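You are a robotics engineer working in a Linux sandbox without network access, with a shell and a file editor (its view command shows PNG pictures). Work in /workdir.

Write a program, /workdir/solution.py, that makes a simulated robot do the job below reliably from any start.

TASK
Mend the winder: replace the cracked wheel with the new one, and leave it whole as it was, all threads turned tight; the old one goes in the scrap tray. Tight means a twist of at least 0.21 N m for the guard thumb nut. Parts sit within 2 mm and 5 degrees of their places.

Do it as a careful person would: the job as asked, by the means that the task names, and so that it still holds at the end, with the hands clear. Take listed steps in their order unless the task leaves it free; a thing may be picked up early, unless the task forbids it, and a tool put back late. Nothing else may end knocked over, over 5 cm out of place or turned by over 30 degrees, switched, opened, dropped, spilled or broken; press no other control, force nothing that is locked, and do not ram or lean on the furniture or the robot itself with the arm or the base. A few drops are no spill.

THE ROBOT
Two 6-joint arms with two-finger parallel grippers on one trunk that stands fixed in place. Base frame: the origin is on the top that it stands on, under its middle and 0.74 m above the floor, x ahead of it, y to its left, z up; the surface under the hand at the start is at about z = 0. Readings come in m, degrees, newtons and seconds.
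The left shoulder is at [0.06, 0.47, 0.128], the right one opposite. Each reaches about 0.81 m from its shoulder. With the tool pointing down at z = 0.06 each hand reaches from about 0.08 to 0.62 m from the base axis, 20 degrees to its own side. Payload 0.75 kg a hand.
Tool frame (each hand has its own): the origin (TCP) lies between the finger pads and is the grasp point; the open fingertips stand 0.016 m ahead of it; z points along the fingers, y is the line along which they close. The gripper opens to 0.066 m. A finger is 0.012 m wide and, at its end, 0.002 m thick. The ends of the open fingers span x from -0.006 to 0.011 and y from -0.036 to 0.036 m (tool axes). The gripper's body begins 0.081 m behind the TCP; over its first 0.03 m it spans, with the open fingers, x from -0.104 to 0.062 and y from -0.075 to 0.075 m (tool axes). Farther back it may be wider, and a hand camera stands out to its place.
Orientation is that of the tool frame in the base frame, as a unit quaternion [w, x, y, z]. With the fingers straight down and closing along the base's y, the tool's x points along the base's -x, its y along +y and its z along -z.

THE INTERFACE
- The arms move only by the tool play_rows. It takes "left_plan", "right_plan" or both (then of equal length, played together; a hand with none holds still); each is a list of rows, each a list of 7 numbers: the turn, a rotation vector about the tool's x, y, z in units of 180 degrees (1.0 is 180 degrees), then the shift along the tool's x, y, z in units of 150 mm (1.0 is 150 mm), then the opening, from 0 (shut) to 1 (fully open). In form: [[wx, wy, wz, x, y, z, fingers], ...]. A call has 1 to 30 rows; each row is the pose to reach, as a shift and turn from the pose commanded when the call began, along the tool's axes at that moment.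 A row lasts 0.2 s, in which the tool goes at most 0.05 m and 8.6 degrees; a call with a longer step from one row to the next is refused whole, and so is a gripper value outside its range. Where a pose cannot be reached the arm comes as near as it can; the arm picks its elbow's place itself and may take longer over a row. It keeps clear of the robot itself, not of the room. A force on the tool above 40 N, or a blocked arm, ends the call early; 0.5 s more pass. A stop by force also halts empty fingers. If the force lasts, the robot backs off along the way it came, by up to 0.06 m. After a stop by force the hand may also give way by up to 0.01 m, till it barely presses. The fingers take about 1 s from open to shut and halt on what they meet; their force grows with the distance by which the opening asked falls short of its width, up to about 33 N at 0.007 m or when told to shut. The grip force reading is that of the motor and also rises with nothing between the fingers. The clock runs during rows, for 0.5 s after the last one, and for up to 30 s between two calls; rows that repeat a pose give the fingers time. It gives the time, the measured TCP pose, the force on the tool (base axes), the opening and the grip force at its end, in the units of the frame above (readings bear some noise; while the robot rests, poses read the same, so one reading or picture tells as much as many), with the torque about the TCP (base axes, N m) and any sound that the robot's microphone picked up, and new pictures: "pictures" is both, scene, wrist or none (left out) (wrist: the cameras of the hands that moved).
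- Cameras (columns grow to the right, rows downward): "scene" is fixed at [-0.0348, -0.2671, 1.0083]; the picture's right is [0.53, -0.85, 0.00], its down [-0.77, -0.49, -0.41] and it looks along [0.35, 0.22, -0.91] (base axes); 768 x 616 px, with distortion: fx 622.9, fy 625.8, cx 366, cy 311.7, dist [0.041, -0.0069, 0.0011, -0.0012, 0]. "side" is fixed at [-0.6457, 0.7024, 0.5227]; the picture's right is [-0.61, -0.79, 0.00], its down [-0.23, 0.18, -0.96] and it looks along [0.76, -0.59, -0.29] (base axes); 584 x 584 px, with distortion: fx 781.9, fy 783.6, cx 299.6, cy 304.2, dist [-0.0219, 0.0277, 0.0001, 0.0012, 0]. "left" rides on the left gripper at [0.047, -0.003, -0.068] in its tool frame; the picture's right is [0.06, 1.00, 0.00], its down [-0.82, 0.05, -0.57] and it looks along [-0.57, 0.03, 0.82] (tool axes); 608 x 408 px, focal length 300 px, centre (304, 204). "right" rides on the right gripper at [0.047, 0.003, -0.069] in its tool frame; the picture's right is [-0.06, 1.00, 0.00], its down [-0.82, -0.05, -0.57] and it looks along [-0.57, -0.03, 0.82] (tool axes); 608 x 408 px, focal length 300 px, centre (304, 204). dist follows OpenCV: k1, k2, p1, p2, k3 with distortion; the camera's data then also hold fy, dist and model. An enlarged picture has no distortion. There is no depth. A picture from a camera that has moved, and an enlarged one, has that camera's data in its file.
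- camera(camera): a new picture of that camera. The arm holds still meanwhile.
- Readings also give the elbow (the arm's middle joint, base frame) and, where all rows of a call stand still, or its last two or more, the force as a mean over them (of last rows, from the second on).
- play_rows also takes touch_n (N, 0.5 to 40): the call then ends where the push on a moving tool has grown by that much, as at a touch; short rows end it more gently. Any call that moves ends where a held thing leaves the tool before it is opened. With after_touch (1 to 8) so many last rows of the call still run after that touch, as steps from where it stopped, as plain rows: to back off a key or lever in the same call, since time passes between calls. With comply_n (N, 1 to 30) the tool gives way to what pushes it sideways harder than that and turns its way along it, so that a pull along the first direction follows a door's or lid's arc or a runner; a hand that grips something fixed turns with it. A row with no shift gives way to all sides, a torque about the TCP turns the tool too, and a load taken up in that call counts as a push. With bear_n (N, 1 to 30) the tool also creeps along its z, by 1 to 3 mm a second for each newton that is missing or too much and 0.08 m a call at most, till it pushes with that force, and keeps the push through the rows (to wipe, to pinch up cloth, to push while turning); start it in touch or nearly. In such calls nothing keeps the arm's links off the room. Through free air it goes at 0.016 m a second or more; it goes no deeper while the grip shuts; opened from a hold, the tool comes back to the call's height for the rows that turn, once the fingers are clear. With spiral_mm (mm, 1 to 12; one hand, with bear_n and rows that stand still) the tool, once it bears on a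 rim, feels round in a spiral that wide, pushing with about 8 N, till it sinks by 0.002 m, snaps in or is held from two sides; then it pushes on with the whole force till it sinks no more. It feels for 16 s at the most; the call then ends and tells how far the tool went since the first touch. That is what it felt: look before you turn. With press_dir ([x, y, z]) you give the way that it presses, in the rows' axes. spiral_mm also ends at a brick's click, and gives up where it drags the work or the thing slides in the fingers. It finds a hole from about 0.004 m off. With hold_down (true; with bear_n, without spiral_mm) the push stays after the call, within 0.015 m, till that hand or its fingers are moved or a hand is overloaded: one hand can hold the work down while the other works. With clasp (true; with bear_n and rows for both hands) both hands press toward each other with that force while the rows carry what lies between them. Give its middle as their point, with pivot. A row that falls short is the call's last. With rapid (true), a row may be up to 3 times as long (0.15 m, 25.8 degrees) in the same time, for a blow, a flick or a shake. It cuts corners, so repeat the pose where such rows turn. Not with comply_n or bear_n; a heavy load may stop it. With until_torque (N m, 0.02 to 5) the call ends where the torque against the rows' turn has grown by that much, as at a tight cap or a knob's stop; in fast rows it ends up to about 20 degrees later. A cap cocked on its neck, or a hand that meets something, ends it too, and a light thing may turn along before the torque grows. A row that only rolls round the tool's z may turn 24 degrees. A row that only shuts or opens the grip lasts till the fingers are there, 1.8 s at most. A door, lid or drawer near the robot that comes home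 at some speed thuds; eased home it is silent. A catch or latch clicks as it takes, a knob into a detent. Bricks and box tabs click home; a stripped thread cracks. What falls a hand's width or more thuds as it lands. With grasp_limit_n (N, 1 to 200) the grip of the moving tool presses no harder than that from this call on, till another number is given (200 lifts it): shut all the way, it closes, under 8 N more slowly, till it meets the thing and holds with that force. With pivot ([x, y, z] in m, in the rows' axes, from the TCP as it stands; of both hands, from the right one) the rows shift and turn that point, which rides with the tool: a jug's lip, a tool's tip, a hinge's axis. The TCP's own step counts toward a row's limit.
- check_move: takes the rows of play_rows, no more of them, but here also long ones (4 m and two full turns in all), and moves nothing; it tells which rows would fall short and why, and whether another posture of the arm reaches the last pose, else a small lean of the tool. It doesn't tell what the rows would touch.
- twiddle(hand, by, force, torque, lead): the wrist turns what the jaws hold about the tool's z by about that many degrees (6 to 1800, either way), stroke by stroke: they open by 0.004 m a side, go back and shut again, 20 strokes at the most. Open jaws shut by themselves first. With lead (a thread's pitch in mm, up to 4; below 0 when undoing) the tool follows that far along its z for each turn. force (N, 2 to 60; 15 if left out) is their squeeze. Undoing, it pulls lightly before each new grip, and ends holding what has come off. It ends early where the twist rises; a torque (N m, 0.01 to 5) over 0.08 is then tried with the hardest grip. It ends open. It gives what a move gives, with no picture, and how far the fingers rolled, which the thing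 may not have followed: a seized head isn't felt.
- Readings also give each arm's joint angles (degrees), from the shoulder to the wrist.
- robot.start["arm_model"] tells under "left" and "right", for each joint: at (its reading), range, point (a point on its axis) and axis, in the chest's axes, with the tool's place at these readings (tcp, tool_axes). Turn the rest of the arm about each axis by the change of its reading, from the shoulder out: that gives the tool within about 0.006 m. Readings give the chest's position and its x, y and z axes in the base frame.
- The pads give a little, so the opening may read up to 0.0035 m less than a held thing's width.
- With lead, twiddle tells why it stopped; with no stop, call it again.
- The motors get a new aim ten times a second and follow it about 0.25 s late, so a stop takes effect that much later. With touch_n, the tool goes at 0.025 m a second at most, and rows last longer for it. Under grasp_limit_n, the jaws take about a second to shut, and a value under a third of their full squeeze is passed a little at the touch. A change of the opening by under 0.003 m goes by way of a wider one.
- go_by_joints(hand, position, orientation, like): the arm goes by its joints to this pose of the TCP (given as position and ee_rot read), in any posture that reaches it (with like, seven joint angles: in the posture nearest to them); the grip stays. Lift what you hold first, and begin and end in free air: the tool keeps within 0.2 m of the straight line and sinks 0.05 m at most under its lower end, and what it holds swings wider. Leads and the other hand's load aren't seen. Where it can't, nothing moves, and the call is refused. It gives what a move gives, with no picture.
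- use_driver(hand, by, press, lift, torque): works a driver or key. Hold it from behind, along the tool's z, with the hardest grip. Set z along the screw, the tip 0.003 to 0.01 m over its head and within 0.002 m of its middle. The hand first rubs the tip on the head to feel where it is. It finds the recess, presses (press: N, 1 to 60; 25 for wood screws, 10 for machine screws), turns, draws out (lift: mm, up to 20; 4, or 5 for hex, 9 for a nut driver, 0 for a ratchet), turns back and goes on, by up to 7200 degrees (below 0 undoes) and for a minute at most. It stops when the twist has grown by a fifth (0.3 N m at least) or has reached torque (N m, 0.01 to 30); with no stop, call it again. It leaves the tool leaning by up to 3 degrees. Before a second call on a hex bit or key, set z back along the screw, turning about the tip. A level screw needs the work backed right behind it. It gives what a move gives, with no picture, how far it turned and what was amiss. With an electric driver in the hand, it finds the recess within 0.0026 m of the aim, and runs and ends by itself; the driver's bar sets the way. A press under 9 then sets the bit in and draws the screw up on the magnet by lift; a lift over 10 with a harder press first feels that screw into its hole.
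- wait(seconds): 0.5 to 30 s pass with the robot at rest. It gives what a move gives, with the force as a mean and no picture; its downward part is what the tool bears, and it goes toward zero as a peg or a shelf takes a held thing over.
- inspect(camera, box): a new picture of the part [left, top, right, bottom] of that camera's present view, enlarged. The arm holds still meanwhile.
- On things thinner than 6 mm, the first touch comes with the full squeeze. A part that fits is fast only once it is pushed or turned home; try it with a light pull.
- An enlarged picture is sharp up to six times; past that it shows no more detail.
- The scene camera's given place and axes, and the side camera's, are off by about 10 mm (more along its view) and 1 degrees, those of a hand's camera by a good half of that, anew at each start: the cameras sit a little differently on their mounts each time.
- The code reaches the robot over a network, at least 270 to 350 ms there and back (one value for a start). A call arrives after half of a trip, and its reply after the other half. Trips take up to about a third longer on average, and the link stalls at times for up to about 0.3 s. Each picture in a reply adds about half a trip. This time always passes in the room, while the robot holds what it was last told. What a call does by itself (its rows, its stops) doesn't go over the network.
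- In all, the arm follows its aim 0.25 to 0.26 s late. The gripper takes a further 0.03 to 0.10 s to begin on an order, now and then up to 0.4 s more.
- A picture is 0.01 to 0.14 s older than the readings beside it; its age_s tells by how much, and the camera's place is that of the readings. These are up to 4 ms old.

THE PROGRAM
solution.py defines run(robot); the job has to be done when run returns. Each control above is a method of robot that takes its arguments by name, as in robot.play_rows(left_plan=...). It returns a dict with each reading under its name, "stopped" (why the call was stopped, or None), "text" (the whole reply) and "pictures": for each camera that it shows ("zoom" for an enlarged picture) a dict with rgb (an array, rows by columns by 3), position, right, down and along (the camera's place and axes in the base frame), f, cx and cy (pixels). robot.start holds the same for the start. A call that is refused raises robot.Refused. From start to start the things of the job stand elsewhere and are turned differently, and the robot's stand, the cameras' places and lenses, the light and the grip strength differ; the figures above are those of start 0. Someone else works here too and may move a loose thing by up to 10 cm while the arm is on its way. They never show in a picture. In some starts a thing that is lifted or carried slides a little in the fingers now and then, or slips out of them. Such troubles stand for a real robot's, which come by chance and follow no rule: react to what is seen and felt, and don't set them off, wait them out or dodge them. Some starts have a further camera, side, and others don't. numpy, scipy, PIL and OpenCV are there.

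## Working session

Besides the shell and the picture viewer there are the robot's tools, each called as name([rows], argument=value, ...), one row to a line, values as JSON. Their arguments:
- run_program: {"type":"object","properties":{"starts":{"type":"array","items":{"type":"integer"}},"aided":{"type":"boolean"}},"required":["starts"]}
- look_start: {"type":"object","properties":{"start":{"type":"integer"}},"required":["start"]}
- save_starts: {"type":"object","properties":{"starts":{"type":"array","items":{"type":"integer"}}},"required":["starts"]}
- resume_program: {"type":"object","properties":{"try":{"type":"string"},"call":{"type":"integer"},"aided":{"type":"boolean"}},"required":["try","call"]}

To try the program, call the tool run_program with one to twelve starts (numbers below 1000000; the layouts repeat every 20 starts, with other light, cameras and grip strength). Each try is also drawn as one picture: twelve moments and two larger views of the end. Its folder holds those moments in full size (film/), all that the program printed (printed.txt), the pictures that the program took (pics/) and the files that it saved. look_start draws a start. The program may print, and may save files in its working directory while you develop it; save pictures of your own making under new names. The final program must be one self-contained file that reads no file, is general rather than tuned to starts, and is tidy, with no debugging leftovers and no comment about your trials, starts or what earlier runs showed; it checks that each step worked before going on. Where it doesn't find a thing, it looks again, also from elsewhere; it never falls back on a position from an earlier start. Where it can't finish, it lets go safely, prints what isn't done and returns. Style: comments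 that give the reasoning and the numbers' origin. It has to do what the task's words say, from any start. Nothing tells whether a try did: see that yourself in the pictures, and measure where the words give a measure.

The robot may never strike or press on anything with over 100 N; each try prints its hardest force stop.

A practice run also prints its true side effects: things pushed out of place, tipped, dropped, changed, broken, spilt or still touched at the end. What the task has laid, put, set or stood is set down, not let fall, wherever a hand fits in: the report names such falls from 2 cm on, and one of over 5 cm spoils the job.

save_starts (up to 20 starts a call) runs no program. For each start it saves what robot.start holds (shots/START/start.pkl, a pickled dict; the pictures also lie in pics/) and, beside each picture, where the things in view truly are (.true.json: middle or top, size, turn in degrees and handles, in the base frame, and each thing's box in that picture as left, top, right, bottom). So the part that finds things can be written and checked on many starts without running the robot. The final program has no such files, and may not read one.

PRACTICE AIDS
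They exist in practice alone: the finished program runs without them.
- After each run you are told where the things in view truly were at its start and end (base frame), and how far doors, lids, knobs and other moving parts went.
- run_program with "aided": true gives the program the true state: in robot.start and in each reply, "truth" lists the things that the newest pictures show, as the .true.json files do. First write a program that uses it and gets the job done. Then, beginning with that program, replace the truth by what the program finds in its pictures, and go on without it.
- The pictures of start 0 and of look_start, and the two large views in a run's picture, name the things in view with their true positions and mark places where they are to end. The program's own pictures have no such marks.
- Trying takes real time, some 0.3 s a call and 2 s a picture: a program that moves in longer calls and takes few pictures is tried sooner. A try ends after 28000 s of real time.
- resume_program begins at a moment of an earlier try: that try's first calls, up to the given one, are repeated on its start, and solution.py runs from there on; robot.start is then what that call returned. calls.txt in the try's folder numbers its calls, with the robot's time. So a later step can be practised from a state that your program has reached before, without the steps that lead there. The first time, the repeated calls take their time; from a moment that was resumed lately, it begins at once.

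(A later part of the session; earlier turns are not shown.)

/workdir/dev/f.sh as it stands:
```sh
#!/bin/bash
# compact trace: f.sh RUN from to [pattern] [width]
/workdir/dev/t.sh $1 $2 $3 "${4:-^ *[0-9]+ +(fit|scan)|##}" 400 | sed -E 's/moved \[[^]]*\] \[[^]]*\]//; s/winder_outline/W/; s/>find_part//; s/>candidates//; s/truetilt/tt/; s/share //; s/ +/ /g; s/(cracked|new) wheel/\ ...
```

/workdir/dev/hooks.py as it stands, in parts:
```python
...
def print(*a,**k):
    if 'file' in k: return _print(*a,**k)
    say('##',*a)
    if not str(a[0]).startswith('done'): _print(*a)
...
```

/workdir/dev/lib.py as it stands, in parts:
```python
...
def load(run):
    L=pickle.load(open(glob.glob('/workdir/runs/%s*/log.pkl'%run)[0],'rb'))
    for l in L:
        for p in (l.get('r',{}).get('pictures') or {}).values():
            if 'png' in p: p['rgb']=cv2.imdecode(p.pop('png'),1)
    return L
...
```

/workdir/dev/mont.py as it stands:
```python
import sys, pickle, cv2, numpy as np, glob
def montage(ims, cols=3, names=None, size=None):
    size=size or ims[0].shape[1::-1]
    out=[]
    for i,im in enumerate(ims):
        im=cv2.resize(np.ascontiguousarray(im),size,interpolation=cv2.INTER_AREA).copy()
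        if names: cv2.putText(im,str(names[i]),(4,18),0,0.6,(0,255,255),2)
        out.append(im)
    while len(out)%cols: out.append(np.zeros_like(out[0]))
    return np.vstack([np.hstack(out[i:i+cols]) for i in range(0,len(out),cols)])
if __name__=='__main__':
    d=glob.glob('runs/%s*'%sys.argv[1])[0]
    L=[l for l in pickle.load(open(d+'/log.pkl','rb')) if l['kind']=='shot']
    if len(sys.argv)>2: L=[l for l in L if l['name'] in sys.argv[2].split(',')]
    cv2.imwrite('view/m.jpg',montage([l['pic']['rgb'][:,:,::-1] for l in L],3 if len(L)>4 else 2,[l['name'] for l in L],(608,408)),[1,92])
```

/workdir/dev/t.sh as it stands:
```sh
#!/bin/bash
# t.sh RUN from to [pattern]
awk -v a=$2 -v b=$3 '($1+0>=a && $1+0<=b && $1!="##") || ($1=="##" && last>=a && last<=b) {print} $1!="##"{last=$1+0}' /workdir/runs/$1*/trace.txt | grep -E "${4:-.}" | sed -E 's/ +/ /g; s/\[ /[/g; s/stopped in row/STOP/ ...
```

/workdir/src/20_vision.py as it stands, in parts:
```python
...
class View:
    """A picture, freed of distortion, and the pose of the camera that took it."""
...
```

```bash
cd /workdir && for s in 101 103 110 111; do echo == $s; grep -h " rim " runs/024_start$s/trace.txt | sed -E 's/ +/ /g' | cut -c1-200 | awk 'NR<=20'; done 2>&1 | head -70
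```

```text
== 101
 272 fit topple>confirm><genexpr> rim cracked wheel share 0.38 moved [-0.7 -0.4 0.2] [-0. 0. 0.4] yaw 0 err [-0.7 -0.4 0.2] true 123.0 90
 272 fit topple>confirm><genexpr> rim cracked wheel share 0.46 moved [-2.3 -1.6 -0.1] [-0. 0.1 -0.9] yaw 19 err [-2.3 -1.6 -0.1] true 123.0 90
 272 fit topple>confirm><genexpr> rim cracked wheel share 0.72 moved [-0.9 -0.5 0.5] [ 0.1 -0.1 -2.9] yaw 37 err [-0.9 -0.5 0.5] true 123.0 90
 272 fit topple>confirm><genexpr> rim cracked wheel share 0.34 moved [ 0.3 0. -1.1] [ 0.1 -0. 0.6] yaw 61 err [ 0.3 0. -1.1] true 123.0 90
 272 fit topple>confirm><genexpr> rim cracked wheel share 0.31 moved [2.2 3.3 1.7] [ 0. -0. -1.7] yaw 78 err [2.2 3.3 1.7] true 123.0 90
 272 fit topple>confirm><genexpr> rim cracked wheel share 0.23 moved [4.4 2.6 2.3] [ 0. -0. 2.1] yaw 102 err [4.4 2.6 2.3] true 123.0 90
 272 fit topple>confirm><genexpr> rim cracked wheel share 0.41 moved [3.6 3.6 2.1] [ 0. -0. 1.7] yaw 122 err [3.6 3.6 2.1] true 123.0 90
 272 fit topple>confirm><genexpr> rim cracked wheel share 0.47 moved [-3.6 -3.6 0.4] [-0. 0.1 -3.9] yaw 136 err [-3.6 -3.6 0.4] true 123.0 90
 272 fit topple>confirm><genexpr> rim cracked wheel share 0.46 moved [3.3 0.2 3.8] [ 0. -0. 0.8] yaw 161 err [3.3 0.2 3.8] true 123.0 90
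== 103
 131 fit topple>confirm><genexpr> rim thumb nut share 0.15 moved [-3.6 -0.7 -1.4] [-0. -0.1 0.2] yaw 0 err [-3.6 -0.7 -1.4] true 53.0 90
 131 fit topple>confirm><genexpr> rim thumb nut share 0.23 moved [ 0.7 1.3 -0.5] [ 0. -0. -1.3] yaw 19 err [ 0.7 1.3 -0.5] true 53.0 90
 131 fit topple>confirm><genexpr> rim thumb nut share 0.40 moved [-5. -1.1 -2.3] [0. 0. 3.1] yaw 43 err [-5. -1.1 -2.3] true 53.0 90
 131 fit topple>confirm><genexpr> rim thumb nut share 0.47 moved [-3.5 1.6 0.4] [ 0. 0. -4.3] yaw 56 err [-3.5 1.6 0.4] true 53.0 90
 131 fit topple>confirm><genexpr> rim thumb nut share 0.24 moved [-2.4 -0.7 -0.1] [-0. 0. 0.2] yaw 80 err [-2.4 -0.7 -0.1] true 53.0 90
 131 fit topple>confirm><genexpr> rim thumb nut share 0.29 moved [ 1.2 -0.1 -0.9] [0.2 0. 0.9] yaw 101 err [ 1.2 -0.1 -0.9] true 53.0 90
 131 fit topple>confirm><genexpr> rim thumb nut share 0.22 moved [ 2. -2.4 -0.2] [-0.1 -0.1 -0.3] yaw 120 err [ 2. -2.4 -0.2] true 53.0 90
 131 fit topple>confirm><genexpr> rim thumb nut share 0.47 moved [ 1.6 -1.8 -7.1] [-0.3 -0.3 1.7] yaw 142 err [ 1.6 -1.8 -7.1] true 53.0 90
 131 fit topple>confirm><genexpr> rim thumb nut share 0.26 moved [ 3.5 5.2 -1.4] [ 0. -0.1 -0.5] yaw 160 err [ 3.5 5.2 -1.4] true 53.0 90
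== 110
 134 fit topple>confirm><genexpr> rim thumb nut share 0.36 moved [ 2.7 0.1 -1.3] [ 0. -0.1 0.4] yaw 0 err [ 2.7 0.1 -1.3] true -143.0 90
 134 fit topple>confirm><genexpr> rim thumb nut share 0.33 moved [0.8 5. 0.9] [-0. 0.1 -1.4] yaw 19 err [0.8 5. 0.9] true -143.0 90
 134 fit topple>confirm><genexpr> rim thumb nut share 0.49 moved [-1.4 3.5 -2.4] [ 0. -0. -0.4] yaw 40 err [-1.4 3.5 -2.4] true -143.0 90
 134 fit topple>confirm><genexpr> rim thumb nut share 0.32 moved [-1. 1.7 -0.9] [-0.1 0. -0.6] yaw 59 err [-1. 1.7 -0.9] true -143.0 90
 134 fit topple>confirm><genexpr> rim thumb nut share 0.39 moved [-0.1 1.5 0.4] [-0. 0. 0.7] yaw 81 err [-0.1 1.5 0.4] true -143.0 90
 134 fit topple>confirm><genexpr> rim thumb nut share 0.33 moved [-0.6 0.7 -0.4] [-0.1 -0. -0.5] yaw 99 err [-0.6 0.7 -0.4] true -143.0 90
 134 fit topple>confirm><genexpr> rim thumb nut share 0.72 moved [ 0.8 -1.5 -8. ] [0. 0. 4.7] yaw 125 err [ 0.8 -1.5 -8. ] true -143.0 90
 134 fit topple>confirm><genexpr> rim thumb nut share 0.47 moved [ 1.6 -0.2 -0.7] [ 0.1 0.1 -1.8] yaw 138 err [ 1.6 -0.2 -0.7] true -143.0 90
 134 fit topple>confirm><genexpr> rim thumb nut share 0.39 moved [ 0.4 1.4 -3.2] [-0. -0.1 -1.1] yaw 159 err [ 0.4 1.4 -3.2] true -143.0 90
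 161 fit find_part>confirm><genexpr> rim thumb nut share 0.09 moved [-3.3 1.4 -5.7] [0. 0. 1.5] yaw 2 err [ 167.5 -216.8 -44.7] true -112.0 0
 161 fit find_part>confirm><genexpr> rim thumb nut share 0.04 moved [-1.4 0. -1.7] [ 0. -0. -0.7] yaw 19 err [ 169.3 -218.2 -40.7] true -112.0 0
 161 fit find_part>confirm><genexpr> rim thumb nut share 0.05 moved [-1.3 2.1 -4.4] [0. 0. 0.7] yaw 41 err [ 169.4 -216.2 -43.4] true -112.0 0
 161 fit find_part>confirm><genexpr> rim thumb nut share 0.08 moved [-2.9 2.2 -6.2] [0. 0. 2.8] yaw 63 err [ 167.8 -216. -45.2] true -112.0 0
 161 fit find_part>confirm><genexpr> rim thumb nut share 0.18 moved [-2.1 3.6 -7.2] [0. 0. 3.1] yaw 83 err [ 168.7 -214.6 -46.2] true -112.0 0
 161 fit find_part>confirm><genexpr> rim thumb nut share 0.17 moved [-1.9 3.8 -7.2] [ 0. 0. -7.8] yaw 92 err [ 168.9 -214.4 -46.2] true -112.0 0
 161 fit find_part>confirm><genexpr> rim thumb nut share 0.08 moved [-3.2 0.3 -4.1] [ 0. 0. -7.6] yaw 112 err [ 167.5 -217.9 -43.1] true -112.0 0
 161 fit find_part>confirm><genexpr> rim thumb nut share 0.05 moved [-3.4 1.3 -5.8] [ 0. 0. -0.7] yaw 139 err [ 167.3 -216.9 -44.8] true -112.0 0
 161 fit find_part>confirm><genexpr> rim thumb nut share 0.07 moved [-3.8 0.1 -4.6] [0. 0. 3.5] yaw 163 err [ 166.9 -218.1 -43.6] true -112.0 0
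 162 fit find_part>confirm><genexpr> rim thumb nut share 0.06 moved [ 1.4 1.9 -0.4] [ 0. -0. -0.3] yaw -0 err [ 174.2 -168.3 -39.4] true -112.0 0
 162 fit find_part>confirm><genexpr> rim thumb nut share 0.03 moved [-0.2 1.1 -1.5] [ 0. -0. -0.8] yaw 19 err [ 172.6 -169.2 -40.5] true -112.0 0
== 111
```

```bash
cd /workdir && cat > dev/rimpics.py <<'E'
from lib import *
import sys
TRUE={'guard thumb nut':'thumb nut','wheel guard':'guard','cracked wheel':'cracked wheel','new wheel':'new wheel'}
for run in sys.argv[1:]:
    L=load(run); last={}
    for l in L:
        r=l.get('r',{})
        for t in r.get('truth') or []:
            if t['name'] in TRUE and 'tilt' in t: last[t['name']]=t
        if r.get('pictures') and l['n']:
            odd=[(TRUE[k],t['tilt'],t['yaw']) for k,t in last.items() if t['tilt']>8 and any(x['name']==k for x in r.get('truth') or [])]
            if odd: print(run,l['n'],l['call'],l['kw'].get('camera'),l['where'][-30:],odd)
E
python3 dev/rimpics.py 024_start101 024_start103 024_start110 024_start111 024_start106 024_start109 022_start18| awk '{k=$1; c[k]++; if(c[k]<=14) print}'
```

```text
024_start101 242 camera scene pick>locate>look [('cracked wheel', 90, 123.0)]
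024_start101 246 camera scene pick>locate>look [('cracked wheel', 90, 123.0)]
024_start101 247 inspect scene pick>locate>look [('cracked wheel', 90, 123.0)]
024_start101 255 camera right locate>look>look [('cracked wheel', 90, 123.0)]
024_start101 256 inspect right locate>look>look [('cracked wheel', 90, 123.0)]
024_start101 260 camera right locate>look>look [('cracked wheel', 90, 123.0)]
024_start101 261 inspect right locate>look>look [('cracked wheel', 90, 123.0)]
024_start101 267 camera right locate>look>look [('cracked wheel', 90, 123.0)]
024_start101 268 inspect right locate>look>look [('cracked wheel', 90, 123.0)]
024_start101 272 inspect right confirm>look>look [('cracked wheel', 90, 123.0)]
024_start101 582 camera scene pick>locate>look [('guard', 180, 96.0)]
024_start101 585 camera scene pick>locate>look [('guard', 180, 96.0)]
024_start101 586 inspect scene pick>locate>look [('guard', 180, 96.0)]
024_start101 593 camera right locate>look>look [('guard', 180, 96.0)]
024_start103 101 camera scene pick>locate>look [('thumb nut', 90, 53.0)]
024_start103 105 camera scene pick>locate>look [('thumb nut', 90, 53.0)]
024_start103 106 inspect scene pick>locate>look [('thumb nut', 90, 53.0)]
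024_start103 114 camera left locate>look>look [('thumb nut', 90, 53.0)]
024_start103 115 inspect left locate>look>look [('thumb nut', 90, 53.0)]
024_start103 119 camera left locate>look>look [('thumb nut', 90, 53.0)]
024_start103 120 inspect left locate>look>look [('thumb nut', 90, 53.0)]
024_start103 126 camera left locate>look>look [('thumb nut', 90, 53.0)]
024_start103 127 inspect left locate>look>look [('thumb nut', 90, 53.0)]
024_start103 131 inspect left confirm>look>look [('thumb nut', 90, 53.0)]
024_start103 142 camera scene locate>locate>look [('thumb nut', 180, 143.0)]
024_start103 146 camera scene locate>locate>look [('thumb nut', 180, 143.0)]
024_start103 147 inspect scene locate>locate>look [('thumb nut', 180, 143.0)]
024_start103 155 camera left locate>look>look [('thumb nut', 180, 143.0)]
024_start110 104 camera scene pick>locate>look [('thumb nut', 90, -143.0)]
024_start110 108 camera scene pick>locate>look [('thumb nut', 90, -143.0)]
024_start110 109 inspect scene pick>locate>look [('thumb nut', 90, -143.0)]
024_start110 117 camera left locate>look>look [('thumb nut', 90, -143.0)]
024_start110 118 inspect left locate>look>look [('thumb nut', 90, -143.0)]
024_start110 122 camera left locate>look>look [('thumb nut', 90, -143.0)]
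024_start110 123 inspect left locate>look>look [('thumb nut', 90, -143.0)]
024_start110 129 camera left locate>look>look [('thumb nut', 90, -143.0)]
024_start110 130 inspect left locate>look>look [('thumb nut', 90, -143.0)]
024_start110 134 inspect left confirm>look>look [('thumb nut', 90, -143.0)]
024_start110 313 camera scene pick>locate>look [('cracked wheel', 148, 71.0)]
024_start110 317 camera scene pick>locate>look [('cracked wheel', 148, 71.0)]
024_start110 318 inspect scene pick>locate>look [('cracked wheel', 148, 71.0)]
024_start110 326 camera right locate>look>look [('cracked wheel', 148, 71.0)]
024_start111 291 camera scene pick>locate>look [('new wheel', 90, 20.0)]
024_start111 295 camera scene pick>locate>look [('new wheel', 90, 20.0)]
024_start111 296 inspect scene pick>locate>look [('new wheel', 90, 20.0)]
024_start111 306 camera left locate>look>look [('new wheel', 90, 20.0)]
024_start111 307 inspect left locate>look>look [('new wheel', 90, 20.0)]
024_start111 314 camera left locate>look>look [('new wheel', 90, 20.0)]
024_start111 315 inspect left locate>look>look [('new wheel', 90, 20.0)]
024_start111 324 camera left locate>look>look [('new wheel', 90, 20.0)]
024_start111 325 inspect left locate>look>look [('new wheel', 90, 20.0)]
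024_start111 330 camera scene pick>locate>look [('new wheel', 90, 20.0)]
024_start111 334 camera scene pick>locate>look [('new wheel', 90, 20.0)]
024_start111 335 inspect scene pick>locate>look [('new wheel', 90, 20.0)]
024_start111 346 camera left locate>look>look [('new wheel', 90, 20.0)]
024_start111 347 inspect left locate>look>look [('new wheel', 90, 20.0)]
024_start106 209 camera scene pick>locate>look [('guard', 180, -36.0)]
024_start106 212 camera scene pick>locate>look [('guard', 180, -36.0)]
024_start106 213 inspect scene pick>locate>look [('guard', 180, -36.0)]
024_start106 221 camera left locate>look>look [('guard', 180, -36.0)]
024_start106 222 inspect left locate>look>look [('guard', 180, -36.0)]
024_start106 226 camera left locate>look>look [('guard', 180, -36.0)]
024_start106 227 inspect left locate>look>look [('guard', 180, -36.0)]
024_start106 233 camera left locate>look>look [('guard', 180, -36.0)]
024_start106 234 inspect left locate>look>look [('guard', 180, -36.0)]
024_start109 273 camera scene pick>locate>look [('guard', 42, -81.0)]
024_start109 276 camera scene pick>locate>look [('guard', 42, -81.0)]
024_start109 277 inspect scene pick>locate>look [('guard', 42, -81.0)]
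024_start109 284 camera left locate>look>look [('guard', 42, -81.0)]
024_start109 285 inspect left locate>look>look [('guard', 42, -81.0)]
024_start109 289 camera left locate>look>look [('guard', 42, -81.0)]
024_start109 290 inspect left locate>look>look [('guard', 42, -81.0)]
024_start109 296 camera left locate>look>look [('guard', 42, -81.0)]
024_start109 297 inspect left locate>look>look [('guard', 42, -81.0)]
022_start18 97 camera left find_part>look>look [('thumb nut', 90, 71.0)]
022_start18 98 inspect left confirm>look>look [('thumb nut', 90, 71.0)]
022_start18 99 inspect left confirm>look>look [('thumb nut', 90, 71.0)]
022_start18 100 inspect left confirm>look>look [('thumb nut', 90, 71.0)]
022_start18 101 inspect left confirm>look>look [('thumb nut', 90, 71.0)]
022_start18 102 camera scene search>find_part>look [('thumb nut', 90, 71.0)]
022_start18 103 inspect scene find_part>confirm>look [('thumb nut', 90, 71.0)]
022_start18 104 inspect scene find_part>confirm>look [('thumb nut', 90, 71.0)]
022_start18 105 inspect scene find_part>confirm>look [('thumb nut', 90, 71.0)]
022_start18 106 inspect scene find_part>confirm>look [('thumb nut', 90, 71.0)]
022_start18 109 camera scene search>find_part>look [('thumb nut', 90, 71.0)]
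022_start18 110 inspect scene find_part>confirm>look [('thumb nut', 90, 71.0)]
022_start18 111 inspect scene find_part>confirm>look [('thumb nut', 90, 71.0)]
022_start18 112 inspect scene find_part>confirm>look [('thumb nut', 90, 71.0)]
```

```bash
cd /workdir && cat > dev/pics.py <<'E'
from lib import *
import sys
ims=[];names=[]
for arg in sys.argv[1:]:
    run,ns=arg.split(':'); L={l['n']:l for l in load(run)}
    for n in map(int,ns.split(',')):
        ims.append(list(L[n]['r']['pictures'].values())[0]['rgb'][:,:,::-1]); names.append('%s %d'%(run[-7:],n))
sz=(608,408) if len(ims)<=6 else (456,306)
cv2.imwrite('view/m.jpg',montage(ims,2 if len(ims) in(2,4) else 3 if len(ims)<=9 else 4,names,sz),[1,90])
E
python3 dev/pics.py 024_start101:247,256,261,268 024_start103:106,115,120,127 024_start110:109,118,123,130 024_start111:296,307,315,325
```

```text
(no output)
```

View /workdir/view/m.jpg

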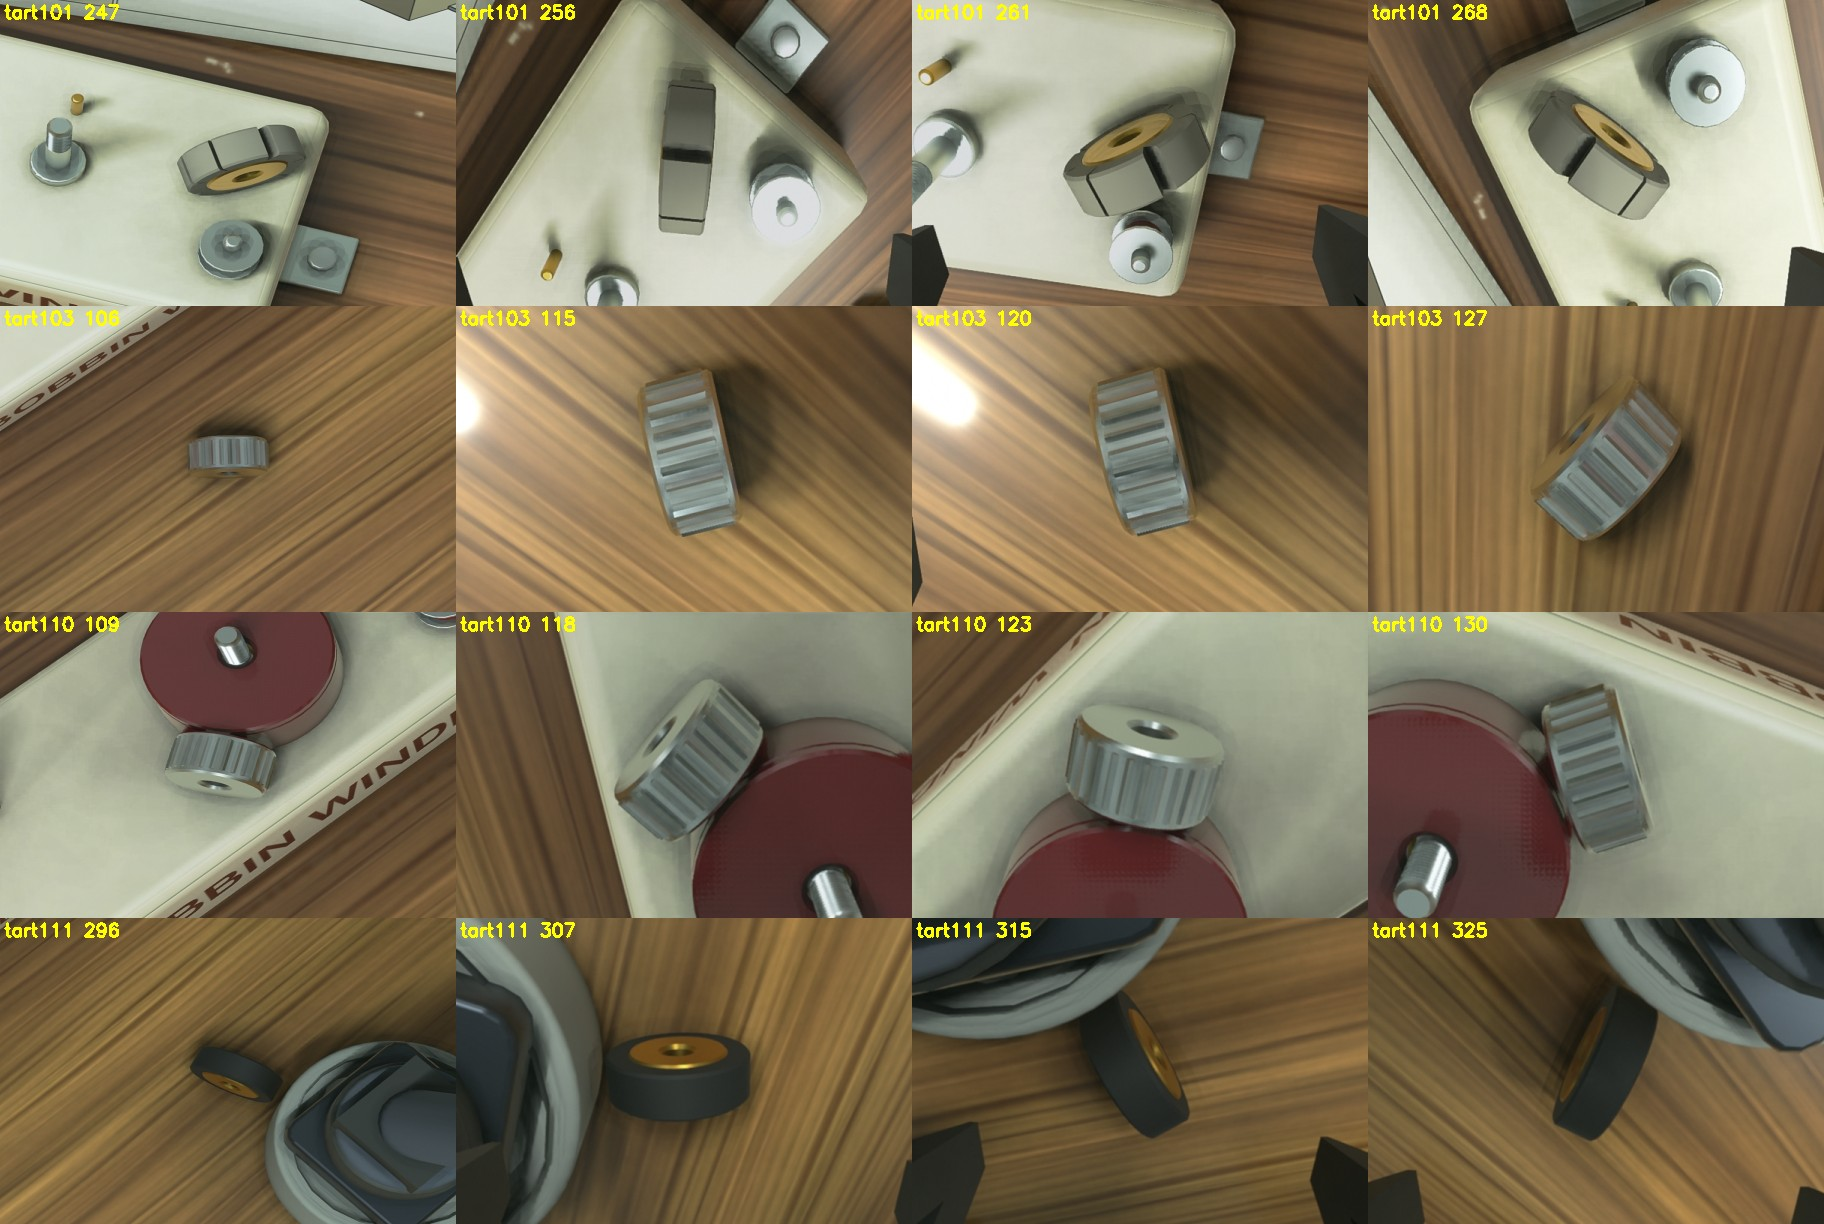

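```bash
cd /workdir && for d in runs/*; do if grep -q "slipped" $d/printed.txt 2>/dev/null; then echo "$d: $(grep -h 'slipped' $d/printed.txt | head -3 | tr '\n' '|')"; grep -h -B1 "slipped" $d/trace.txt | grep -v '^##' | sed -E 's/ +/ /g' | cut -c1-230 | head -3; fi; done; ls runs | wc -l; ls runs | cut -c1-3 | uniq -c | tr '\n' ' '
```

```text
runs/016_start5: the thumb nut slipped out of the fingers|the thumb nut slipped out of the fingers|
 68 l 146 put_down>lower>nudge 2 p -99.0 -0.3 55.7 lag -2 1 -4 F -0.6 -1.8 2.7 M 0.01 o 19.6 
--
 398 l 579 slip_on>travel>go 14 p -94.7 3.0 123.2 lag 0 -3 12 F 0.8 -2.7 1.8 M -0.01 o 0.1 stopped in row 9 (left hand): the held thing left the tool; the commanded pose is now the measured one
runs/017_start12: the thumb nut slipped out of the fingers; trying again|
 92 l 160 put_down>travel>go 30 p -0.4 1.2 130.6 lag 0 -1 8 F 0.2 0.0 1.2 M 0.05 o 0.0 stopped in row 1 (left hand): the held thing left the tool; the commanded pose is now the measured one
runs/022_start18: the thumb nut slipped out of the fingers; trying again|
 94 l 151 put_down>travel>go 30 p -12.6 12.4 138.9 lag 0 -1 10 F -0.5 4.8 -1.4 M 0.0 o 0.0 stopped in row 10 (left hand): the held thing left the tool; the commanded pose is now the measured one
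runs/023_start18: the thumb nut slipped out of the fingers; trying again|
 94 l 151 put_down>travel>go 30 p -12.6 12.4 138.9 lag 0 -1 10 F -0.5 4.8 -1.4 M 0.0 o 0.0 stopped in row 10 (left hand): the held thing left the tool; the commanded pose is now the measured one
runs/024_start100: the cracked wheel slipped out of the fingers; trying again|the cracked wheel slipped out of the fingers; trying again|the cracked wheel slipped out of the fingers; trying again|
 188 l 267 pick>rise>go 1 p -2.2 3.4 110.6 lag 2 -2 11 F 0.4 -1.1 -2.4 M 0.01 o 0.0 
--
 219 l 299 pick>rise>go 1 p -1.4 2.4 120.8 lag 1 -2 12 F -0.8 -0.2 -1.8 M 0.0 o 0.0 
runs/024_start101: the thumb nut slipped out of the fingers; trying again|the thumb nut slipped out of the fingers; trying again|the cracked wheel slipped out of the fingers; trying again|
 102 r 161 put_down>travel>go 1 p -108.1 -29.3 77.9 lag -3 0 6 F 2.2 6.5 -0.8 M -0.01 o 0.0 
--
 134 r 197 put_down>travel>go 1 p -90.0 -33.3 75.3 lag -2 0 6 F 2.9 5.9 -1.4 M 0.01 o 0.1 
runs/024_start102: the thumb nut slipped out of the fingers; trying again|
 98 l 154 put_down>travel>go 1 p 1.2 4.2 147.7 lag -2 1 5 F 1.2 -3.2 -1.4 M -0.02 o 0.0 
runs/024_start103: the thumb nut slipped out of the fingers; trying again|
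 98 l 170 put_down>travel>go 1 p -102.8 29.7 85.4 lag -4 0 3 F 1.4 -4.2 -0.7 M 0.01 o 0.0 
runs/024_start105: the cracked wheel slipped out of the fingers; trying again|
 173 l 257 put_down>travel>go 1 p -101.3 -73.4 88.8 lag -2 -2 -1 F -1.5 7.9 -1.7 M -0.05 o 0.0 
runs/024_start106: the thumb nut slipped out of the fingers; trying again|the thumb nut slipped out of the fingers; trying again|the guard slipped out of the fingers; trying again|
 100 l 164 put_down>travel>go 1 p 110.8 79.7 90.6 lag 0 1 -5 F 0.2 0.5 1.6 M -0.03 o 0.0 
--
 132 l 201 put_down>travel>go 1 p 105.5 79.9 48.4 lag 0 0 5 F 4.0 -5.9 -0.6 M -0.01 o 0.0 
runs/024_start109: the thumb nut slipped out of the fingers; trying again|the thumb nut slipped out of the fingers; trying again|the thumb nut slipped out of the fingers; trying again|
 110 l 171 put_down>travel>go 1 p -82.6 0.8 95.0 lag -2 0 2 F 0.2 -1.3 -1.1 M 0.02 o 0.0 
--
 143 l 211 put_down>lower>nudge 1 p -99.1 -0.3 42.0 lag -1 2 -5 F 0.2 -1.3 2.5 M -0.02 o 0.0 
runs/024_start110: the thumb nut slipped out of the fingers; trying again|the cracked wheel slipped out of the fingers; trying again|
 101 l 158 put_down>travel>go 1 p -6.1 6.7 144.0 lag -2 1 7 F 1.1 -1.7 -3.0 M -0.02 o 0.0 
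--
 310 r 439 scrap>travel>go 1 p -5.1 -35.9 125.1 lag -2 -1 10 F 3.3 9.1 0.5 M -0.03 o 0.1 stops so far: 1, the hardest at 40 N
runs/024_start111: the thumb nut slipped out of the fingers; trying again|the thumb nut slipped out of the fingers; trying again|the new wheel slipped out of the fingers; trying again|
 92 r 152 put_down>lower>nudge 1 p -100.7 -50.1 40.9 lag -2 -1 -6 F 0.2 1.6 2.0 M 0.03 o 0.1 
--
 128 r 196 put_down>lower>nudge 1 p -100.7 -48.9 44.6 lag -2 -1 -3 F 0.7 1.9 -0.1 M 0.04 o 0.0 
runs/024_start113: the thumb nut slipped out of the fingers; trying again|
 97 l 150 put_down>travel>go 1 p -14.6 16.8 133.8 lag -2 0 9 F 1.7 -7.5 0.7 M 0.01 o 0.0 
71
      1 002       1 003       1 004       1 005       1 006       1 007       1 008       1 009       1 010       1 011      12 012       1 015       4 016       8 017       1 018       1 019       3 020      12 021       8 022       1 023      10 024 
```

```bash
cd /workdir && grep -n "STOP\|stopped in row" runs/024_start102/trace.txt | grep -v sink | sed -E 's/ +/ /g' | cut -c1-260 | head; grep -n "stopped in row" runs/024_start110/trace.txt | grep -v "sink\|twist" | sed -E 's/ +/ /g' | cut -c1-260 | head; cat runs/024_start102/printed.txt | head -20
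```

```text
88: 83 l 132 pick>unscrew>shift 6 p 0.1 1.5 98.4 lag -3 -1 2 F 0.0 1.7 0.9 M 0.03 o 28.6 stopped in row 4 (left hand): the force on the tool changed by as much as was asked; the commanded pose now lies on the row's line, as far along as th
178: 125 l 195 pick>travel>go 20 p 346.4 325.9 239.6 lag 3 0 -1 F 3.1 -1.7 6.3 M 0.15 o 65.8 stopped in row 10 (left hand): the force on the tool passed its limit at 55 N (the readings are from after the stop); the commanded pose is now the me stops so far: 1,
89: 88 l 139 pick>unscrew>shift 6 p 0.2 1.5 99.4 lag -1 0 5 F 2.0 -4.2 5.5 M 0.01 o 28.9 stopped in row 3 (left hand): the force on the tool changed by as much as was asked; the commanded pose now lies on the row's line, as far along as th
134: 146 l 218 settle>lower>nudge 1 p -10.9 10.7 87.3 lag -4 -2 -26 F -0.3 1.1 0.6 M 0.01 o 6.8 stopped in row 1 (left hand): the force on the tool passed its limit at 40 N (the readings are from after the stop); the commanded pose is now the mea stops so far:
the thumb nut slipped out of the fingers; trying again
FELL thumb nut [  3.   5. 138.] -> [45. 59. 54.] tilt 0 
the left arm met something on its way; trying again
 now thumb nut [  3.   5. 138.] -> [45. 59. 54.] tilt 0 
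 now thumb nut [  3.   5. 138.] -> [45. 59. 54.] tilt 0 
 now thumb nut [  3.   5. 138.] -> [45. 59. 54.] tilt 0 
 now thumb nut [  3.   5. 138.] -> [45. 59. 54.] tilt 0 
stopped, as the thumb nut can't be grasped. Not done: unscrew the thumb nut; take off the guard; put the cracked wheel in the tray; fit the new wheel; fit the guard; screw the nut on tight; look it all over
real s 558
```

```bash
cd /workdir && dev/f.sh 024_start102 98 200 "fit|scan|##" 200 | grep -v " rim " | head -60
```

```text
## the nut slipped out of the fingers; trying again
 102 scan find [0.73, 0.65, 0.63, 0.61, 0.59, 0.59, 0.59, 0.58, 0.57, 0.56, 0.52, 0.52, 0.52, 0.52, 0.52, 0.51, 0.5, 0.5, 0.5, 0.5]
 102 scan find []
 103 fit find_part>confirm><genexpr> nut 0.36 at [27.6 -32.3 60.2] tilt 0.2 ERR [-17.4 -91.3 -1.3] tt 0
 104 fit find_part>confirm><genexpr> nut 0.20 at [185.6 479.3 11.3] tilt 0.8 ERR [140.6 420.3 -50.2] tt 0
 105 fit find_part>confirm><genexpr> nut 0.33 at [-28.8 -29.7 63.1] tilt 0.1 ERR [-73.8 -88.7 1.6] tt 0
 106 fit find_part>confirm><genexpr> nut 0.15 at [-119.2 559.8 15.1] tilt 0.5 ERR [-164.2 500.8 -46.4] tt 0
 107 scan find [1.0, 1.0, 0.97, 0.96, 0.95, 0.93, 0.9, 0.87, 0.86, 0.82, 0.81, 0.8, 0.8, 0.79, 0.77, 0.74, 0.72, 0.72, 0.71, 0.7]
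 107 scan find []
 112 scan find [0.64, 0.62, 0.61, 0.6, 0.59, 0.59, 0.57, 0.57, 0.57, 0.57, 0.56, 0.56, 0.56, 0.55, 0.55, 0.54, 0.53, 0.53, 0.53, 0.53]
 112 scan find [0.33]
 113 fit find_part>confirm><genexpr> nut 0.17 at [-3.1 -2.1 95.6] tilt 0.0 ERR [-48.1 -61.1 34.1] tt 0
 114 fit find_part>confirm><genexpr> nut 0.31 at [225.1 500.7 15.8] tilt 0.1 ERR [180.1 441.7 -45.7] tt 0
 115 fit find_part>confirm><genexpr> nut 0.28 at [262. 493.2 16.9] tilt 0.3 ERR [217. 434.2 -44.6] tt 0
 116 fit find_part>confirm><genexpr> nut 0.09 at [8.5 459.8 17.5] tilt 0.2 ERR [-36.5 400.8 -44. ] tt 0
 117 fit find_part>confirm><genexpr> nut 0.24 at [312.6 497.2 16.9] tilt 0.6 ERR [267.6 438.2 -44.6] tt 0
 118 scan find [1.0, 0.99, 0.86, 0.84, 0.83, 0.81, 0.81, 0.8, 0.8, 0.79, 0.79, 0.77, 0.76, 0.75, 0.75, 0.75, 0.75, 0.74, 0.74, 0.73]
 118 scan find []
## the left arm met something on its way; trying again
 129 scan find [0.69, 0.67, 0.62, 0.59, 0.58, 0.55, 0.52, 0.52, 0.5, 0.49, 0.48, 0.47, 0.46, 0.45, 0.43, 0.41, 0.4, 0.39, 0.38, 0.37]
 129 scan find []
 130 fit find_part>confirm><genexpr> nut 0.26 at [190.4 416. 15.3] tilt 0.5 ERR [145.4 357. -46.2] tt 0
 131 fit find_part>confirm><genexpr> nut 0.22 at [194.8 275.9 14.6] tilt 0.1 ERR [149.8 216.9 -46.9] tt 0
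 132 fit find_part>confirm><genexpr> nut 0.30 at [203.7 511.7 13.1] tilt 0.7 ERR [158.7 452.7 -48.4] tt 0
 133 fit find_part>confirm><genexpr> nut 0.31 at [316. 494.6 15.9] tilt 0.1 ERR [271. 435.6 -45.6] tt 0
 134 scan find [1.0, 1.0, 1.0, 0.82, 0.75, 0.75, 0.73, 0.72, 0.66, 0.65, 0.64, 0.64, 0.63, 0.58, 0.55, 0.55, 0.55, 0.54, 0.53, 0.51]
 134 scan find []
 139 scan find [0.64, 0.61, 0.61, 0.59, 0.59, 0.58, 0.57, 0.57, 0.56, 0.56, 0.55, 0.55, 0.54, 0.54, 0.52, 0.52, 0.52, 0.51, 0.51, 0.51]
 139 scan find [0.3]
 140 fit find_part>confirm><genexpr> nut 0.19 at [-4.2 -2.6 101. ] tilt 0.1 ERR [-49.2 -61.6 39.5] tt 0
 141 fit find_part>confirm><genexpr> nut 0.36 at [224.5 501.1 15.7] tilt 0.1 ERR [179.5 442.1 -45.8] tt 0
 142 fit find_part>confirm><genexpr> nut 0.29 at [262.1 493.2 16.9] tilt 0.3 ERR [217.1 434.2 -44.6] tt 0
 143 fit find_part>confirm><genexpr> nut 0.22 at [312.4 497.1 16.6] tilt 0.6 ERR [267.4 438.1 -44.9] tt 0
 144 fit find_part>confirm><genexpr> nut 0.28 at [-22.9 -90.6 15.5] tilt 0.1 ERR [-67.9 -149.6 -46. ] tt 0
 145 scan find [1.0, 0.95, 0.91, 0.87, 0.83, 0.81, 0.81, 0.79, 0.79, 0.78, 0.77, 0.76, 0.76, 0.75, 0.75, 0.74, 0.74, 0.73, 0.73, 0.7]
 145 scan find []
 152 scan find [0.64, 0.62, 0.61, 0.59, 0.58, 0.58, 0.57, 0.57, 0.56, 0.56, 0.55, 0.53, 0.53, 0.53, 0.53, 0.52, 0.52, 0.52, 0.52, 0.52]
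 152 scan find [0.3]
 153 fit find_part>confirm><genexpr> nut 0.20 at [-4. -2.7 100.9] tilt 0.3 ERR [-49. -61.7 39.4] tt 0
 154 fit find_part>confirm><genexpr> nut 0.45 at [225. 500.8 15.8] tilt 0.3 ERR [180. 441.8 -45.7] tt 0
 155 fit find_part>confirm><genexpr> nut 0.30 at [262.8 493.1 16.9] tilt 0.3 ERR [217.8 434.1 -44.6] tt 0
 156 fit find_part>confirm><genexpr> nut 0.24 at [312.4 496.9 16.7] tilt 1.1 ERR [267.4 437.9 -44.8] tt 0
 157 fit find_part>confirm><genexpr> nut 0.28 at [-23. -90.8 15.4] tilt 0.3 ERR [-68. -149.8 -46.1] tt 0
 158 scan find [0.99, 0.99, 0.93, 0.87, 0.84, 0.8, 0.79, 0.78, 0.77, 0.77, 0.75, 0.75, 0.74, 0.74, 0.73, 0.73, 0.73, 0.72, 0.71, 0.71]
 158 scan find []
 164 scan find [0.82, 0.78, 0.75, 0.69, 0.68, 0.68, 0.65, 0.64, 0.63, 0.62, 0.6, 0.6, 0.6, 0.58, 0.53, 0.52, 0.51, 0.5, 0.5, 0.5]
 164 scan find []
 165 fit find_part>confirm><genexpr> nut 0.16 at [-164.3 -41. 13.9] tilt 0.1 ERR [-209.3 -100. -47.6] tt 0
 166 fit find_part>confirm><genexpr> nut 0.13 at [-148.7 -81.5 14.4] tilt 0.1 ERR [-193.7 -140.5 -47.1] tt 0
 167 fit find_part>confirm><genexpr> nut 0.19 at [-17.7 -18.3 87.9] tilt 0.8 ERR [-62.7 -77.3 26.4] tt 0
 168 fit find_part>confirm><genexpr> nut 0.19 at [-22. -36.8 62.6] tilt 0.3 ERR [-67. -95.8 1.1] tt 0
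 169 scan find [1.0, 1.0, 1.0, 1.0, 0.97, 0.9, 0.88, 0.88, 0.86, 0.85, 0.82, 0.81, 0.77, 0.77, 0.76, 0.76, 0.75, 0.69, 0.69, 0.66]
 169 scan find []
 175 scan find [0.83, 0.75, 0.62, 0.58, 0.58, 0.57, 0.57, 0.57, 0.56, 0.52, 0.51, 0.5, 0.5, 0.49, 0.49, 0.47, 0.47, 0.46, 0.46, 0.45]
 175 scan find []
 176 fit find_part>confirm><genexpr> nut 0.21 at [-251.3 455.8 13.2] tilt 0.1 ERR [-296.3 396.8 -48.3] tt 0
 177 fit find_part>confirm><genexpr> nut 0.10 at [12.2 166.8 15. ] tilt 0.0 ERR [-32.8 107.8 -46.5] tt 0
 178 fit find_part>confirm><genexpr> nut 0.04 at [-295.5 327.6 14.3] tilt 0.0 ERR [-340.5 268.6 -47.2] tt 0
 179 fit find_part>confirm><genexpr> nut 0.41 at [196.8 509.6 17.9] tilt 1.3 ERR [151.8 450.6 -43.6] tt 0
 180 scan find [0.91, 0.89, 0.88, 0.83, 0.81, 0.78, 0.71, 0.7, 0.69, 0.69, 0.67, 0.66, 0.65, 0.64, 0.62, 0.62, 0.62, 0.62, 0.62, 0.61]
```

```bash
cd /workdir && cat > dev/diff.py <<'E'
from lib import *
import sys
ims=[];names=[]
for arg in sys.argv[1:]:
    run,n=arg.split(':'); L=load(run)
    first=[l for l in L if l['call']=='camera' and l['kw']['camera']=='scene'][1]; l=[l for l in L if l['n']==int(n)][0]
    a,b=View(first['r']['pictures']['scene']),View(l['r']['pictures']['scene'])
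    d=np.linalg.norm(cv2.GaussianBlur(np.log(a.rgb+20)-np.log(b.rgb+20),(0,0),1.0),axis=2)
    print(run,first['n'],np.percentile(d,[50,90,99]))
    ims+= [b.rgb[:,:,::-1].astype(np.uint8),cv2.applyColorMap(np.clip(d*500,0,255).astype(np.uint8),cv2.COLORMAP_INFERNO)]; names+=[arg,'']
cv2.imwrite('view/m.jpg',montage(ims,4,names,(480,385)),[1,90])
E
python3 dev/diff.py 024_start102:139 024_start110:108 024_start101:246 024_start103:105 024_start111:295 022_start18:109
```

```text
024_start102 4 [0.0111 0.068  0.5573]
024_start110 4 [0.0088 0.0214 0.0751]
024_start101 4 [0.0065 0.0186 0.6108]
024_start103 4 [0.0077 0.0254 0.1301]
024_start111 4 [0.0069 0.02   0.3464]
022_start18 4 [0.0075 0.0213 0.1549]
```

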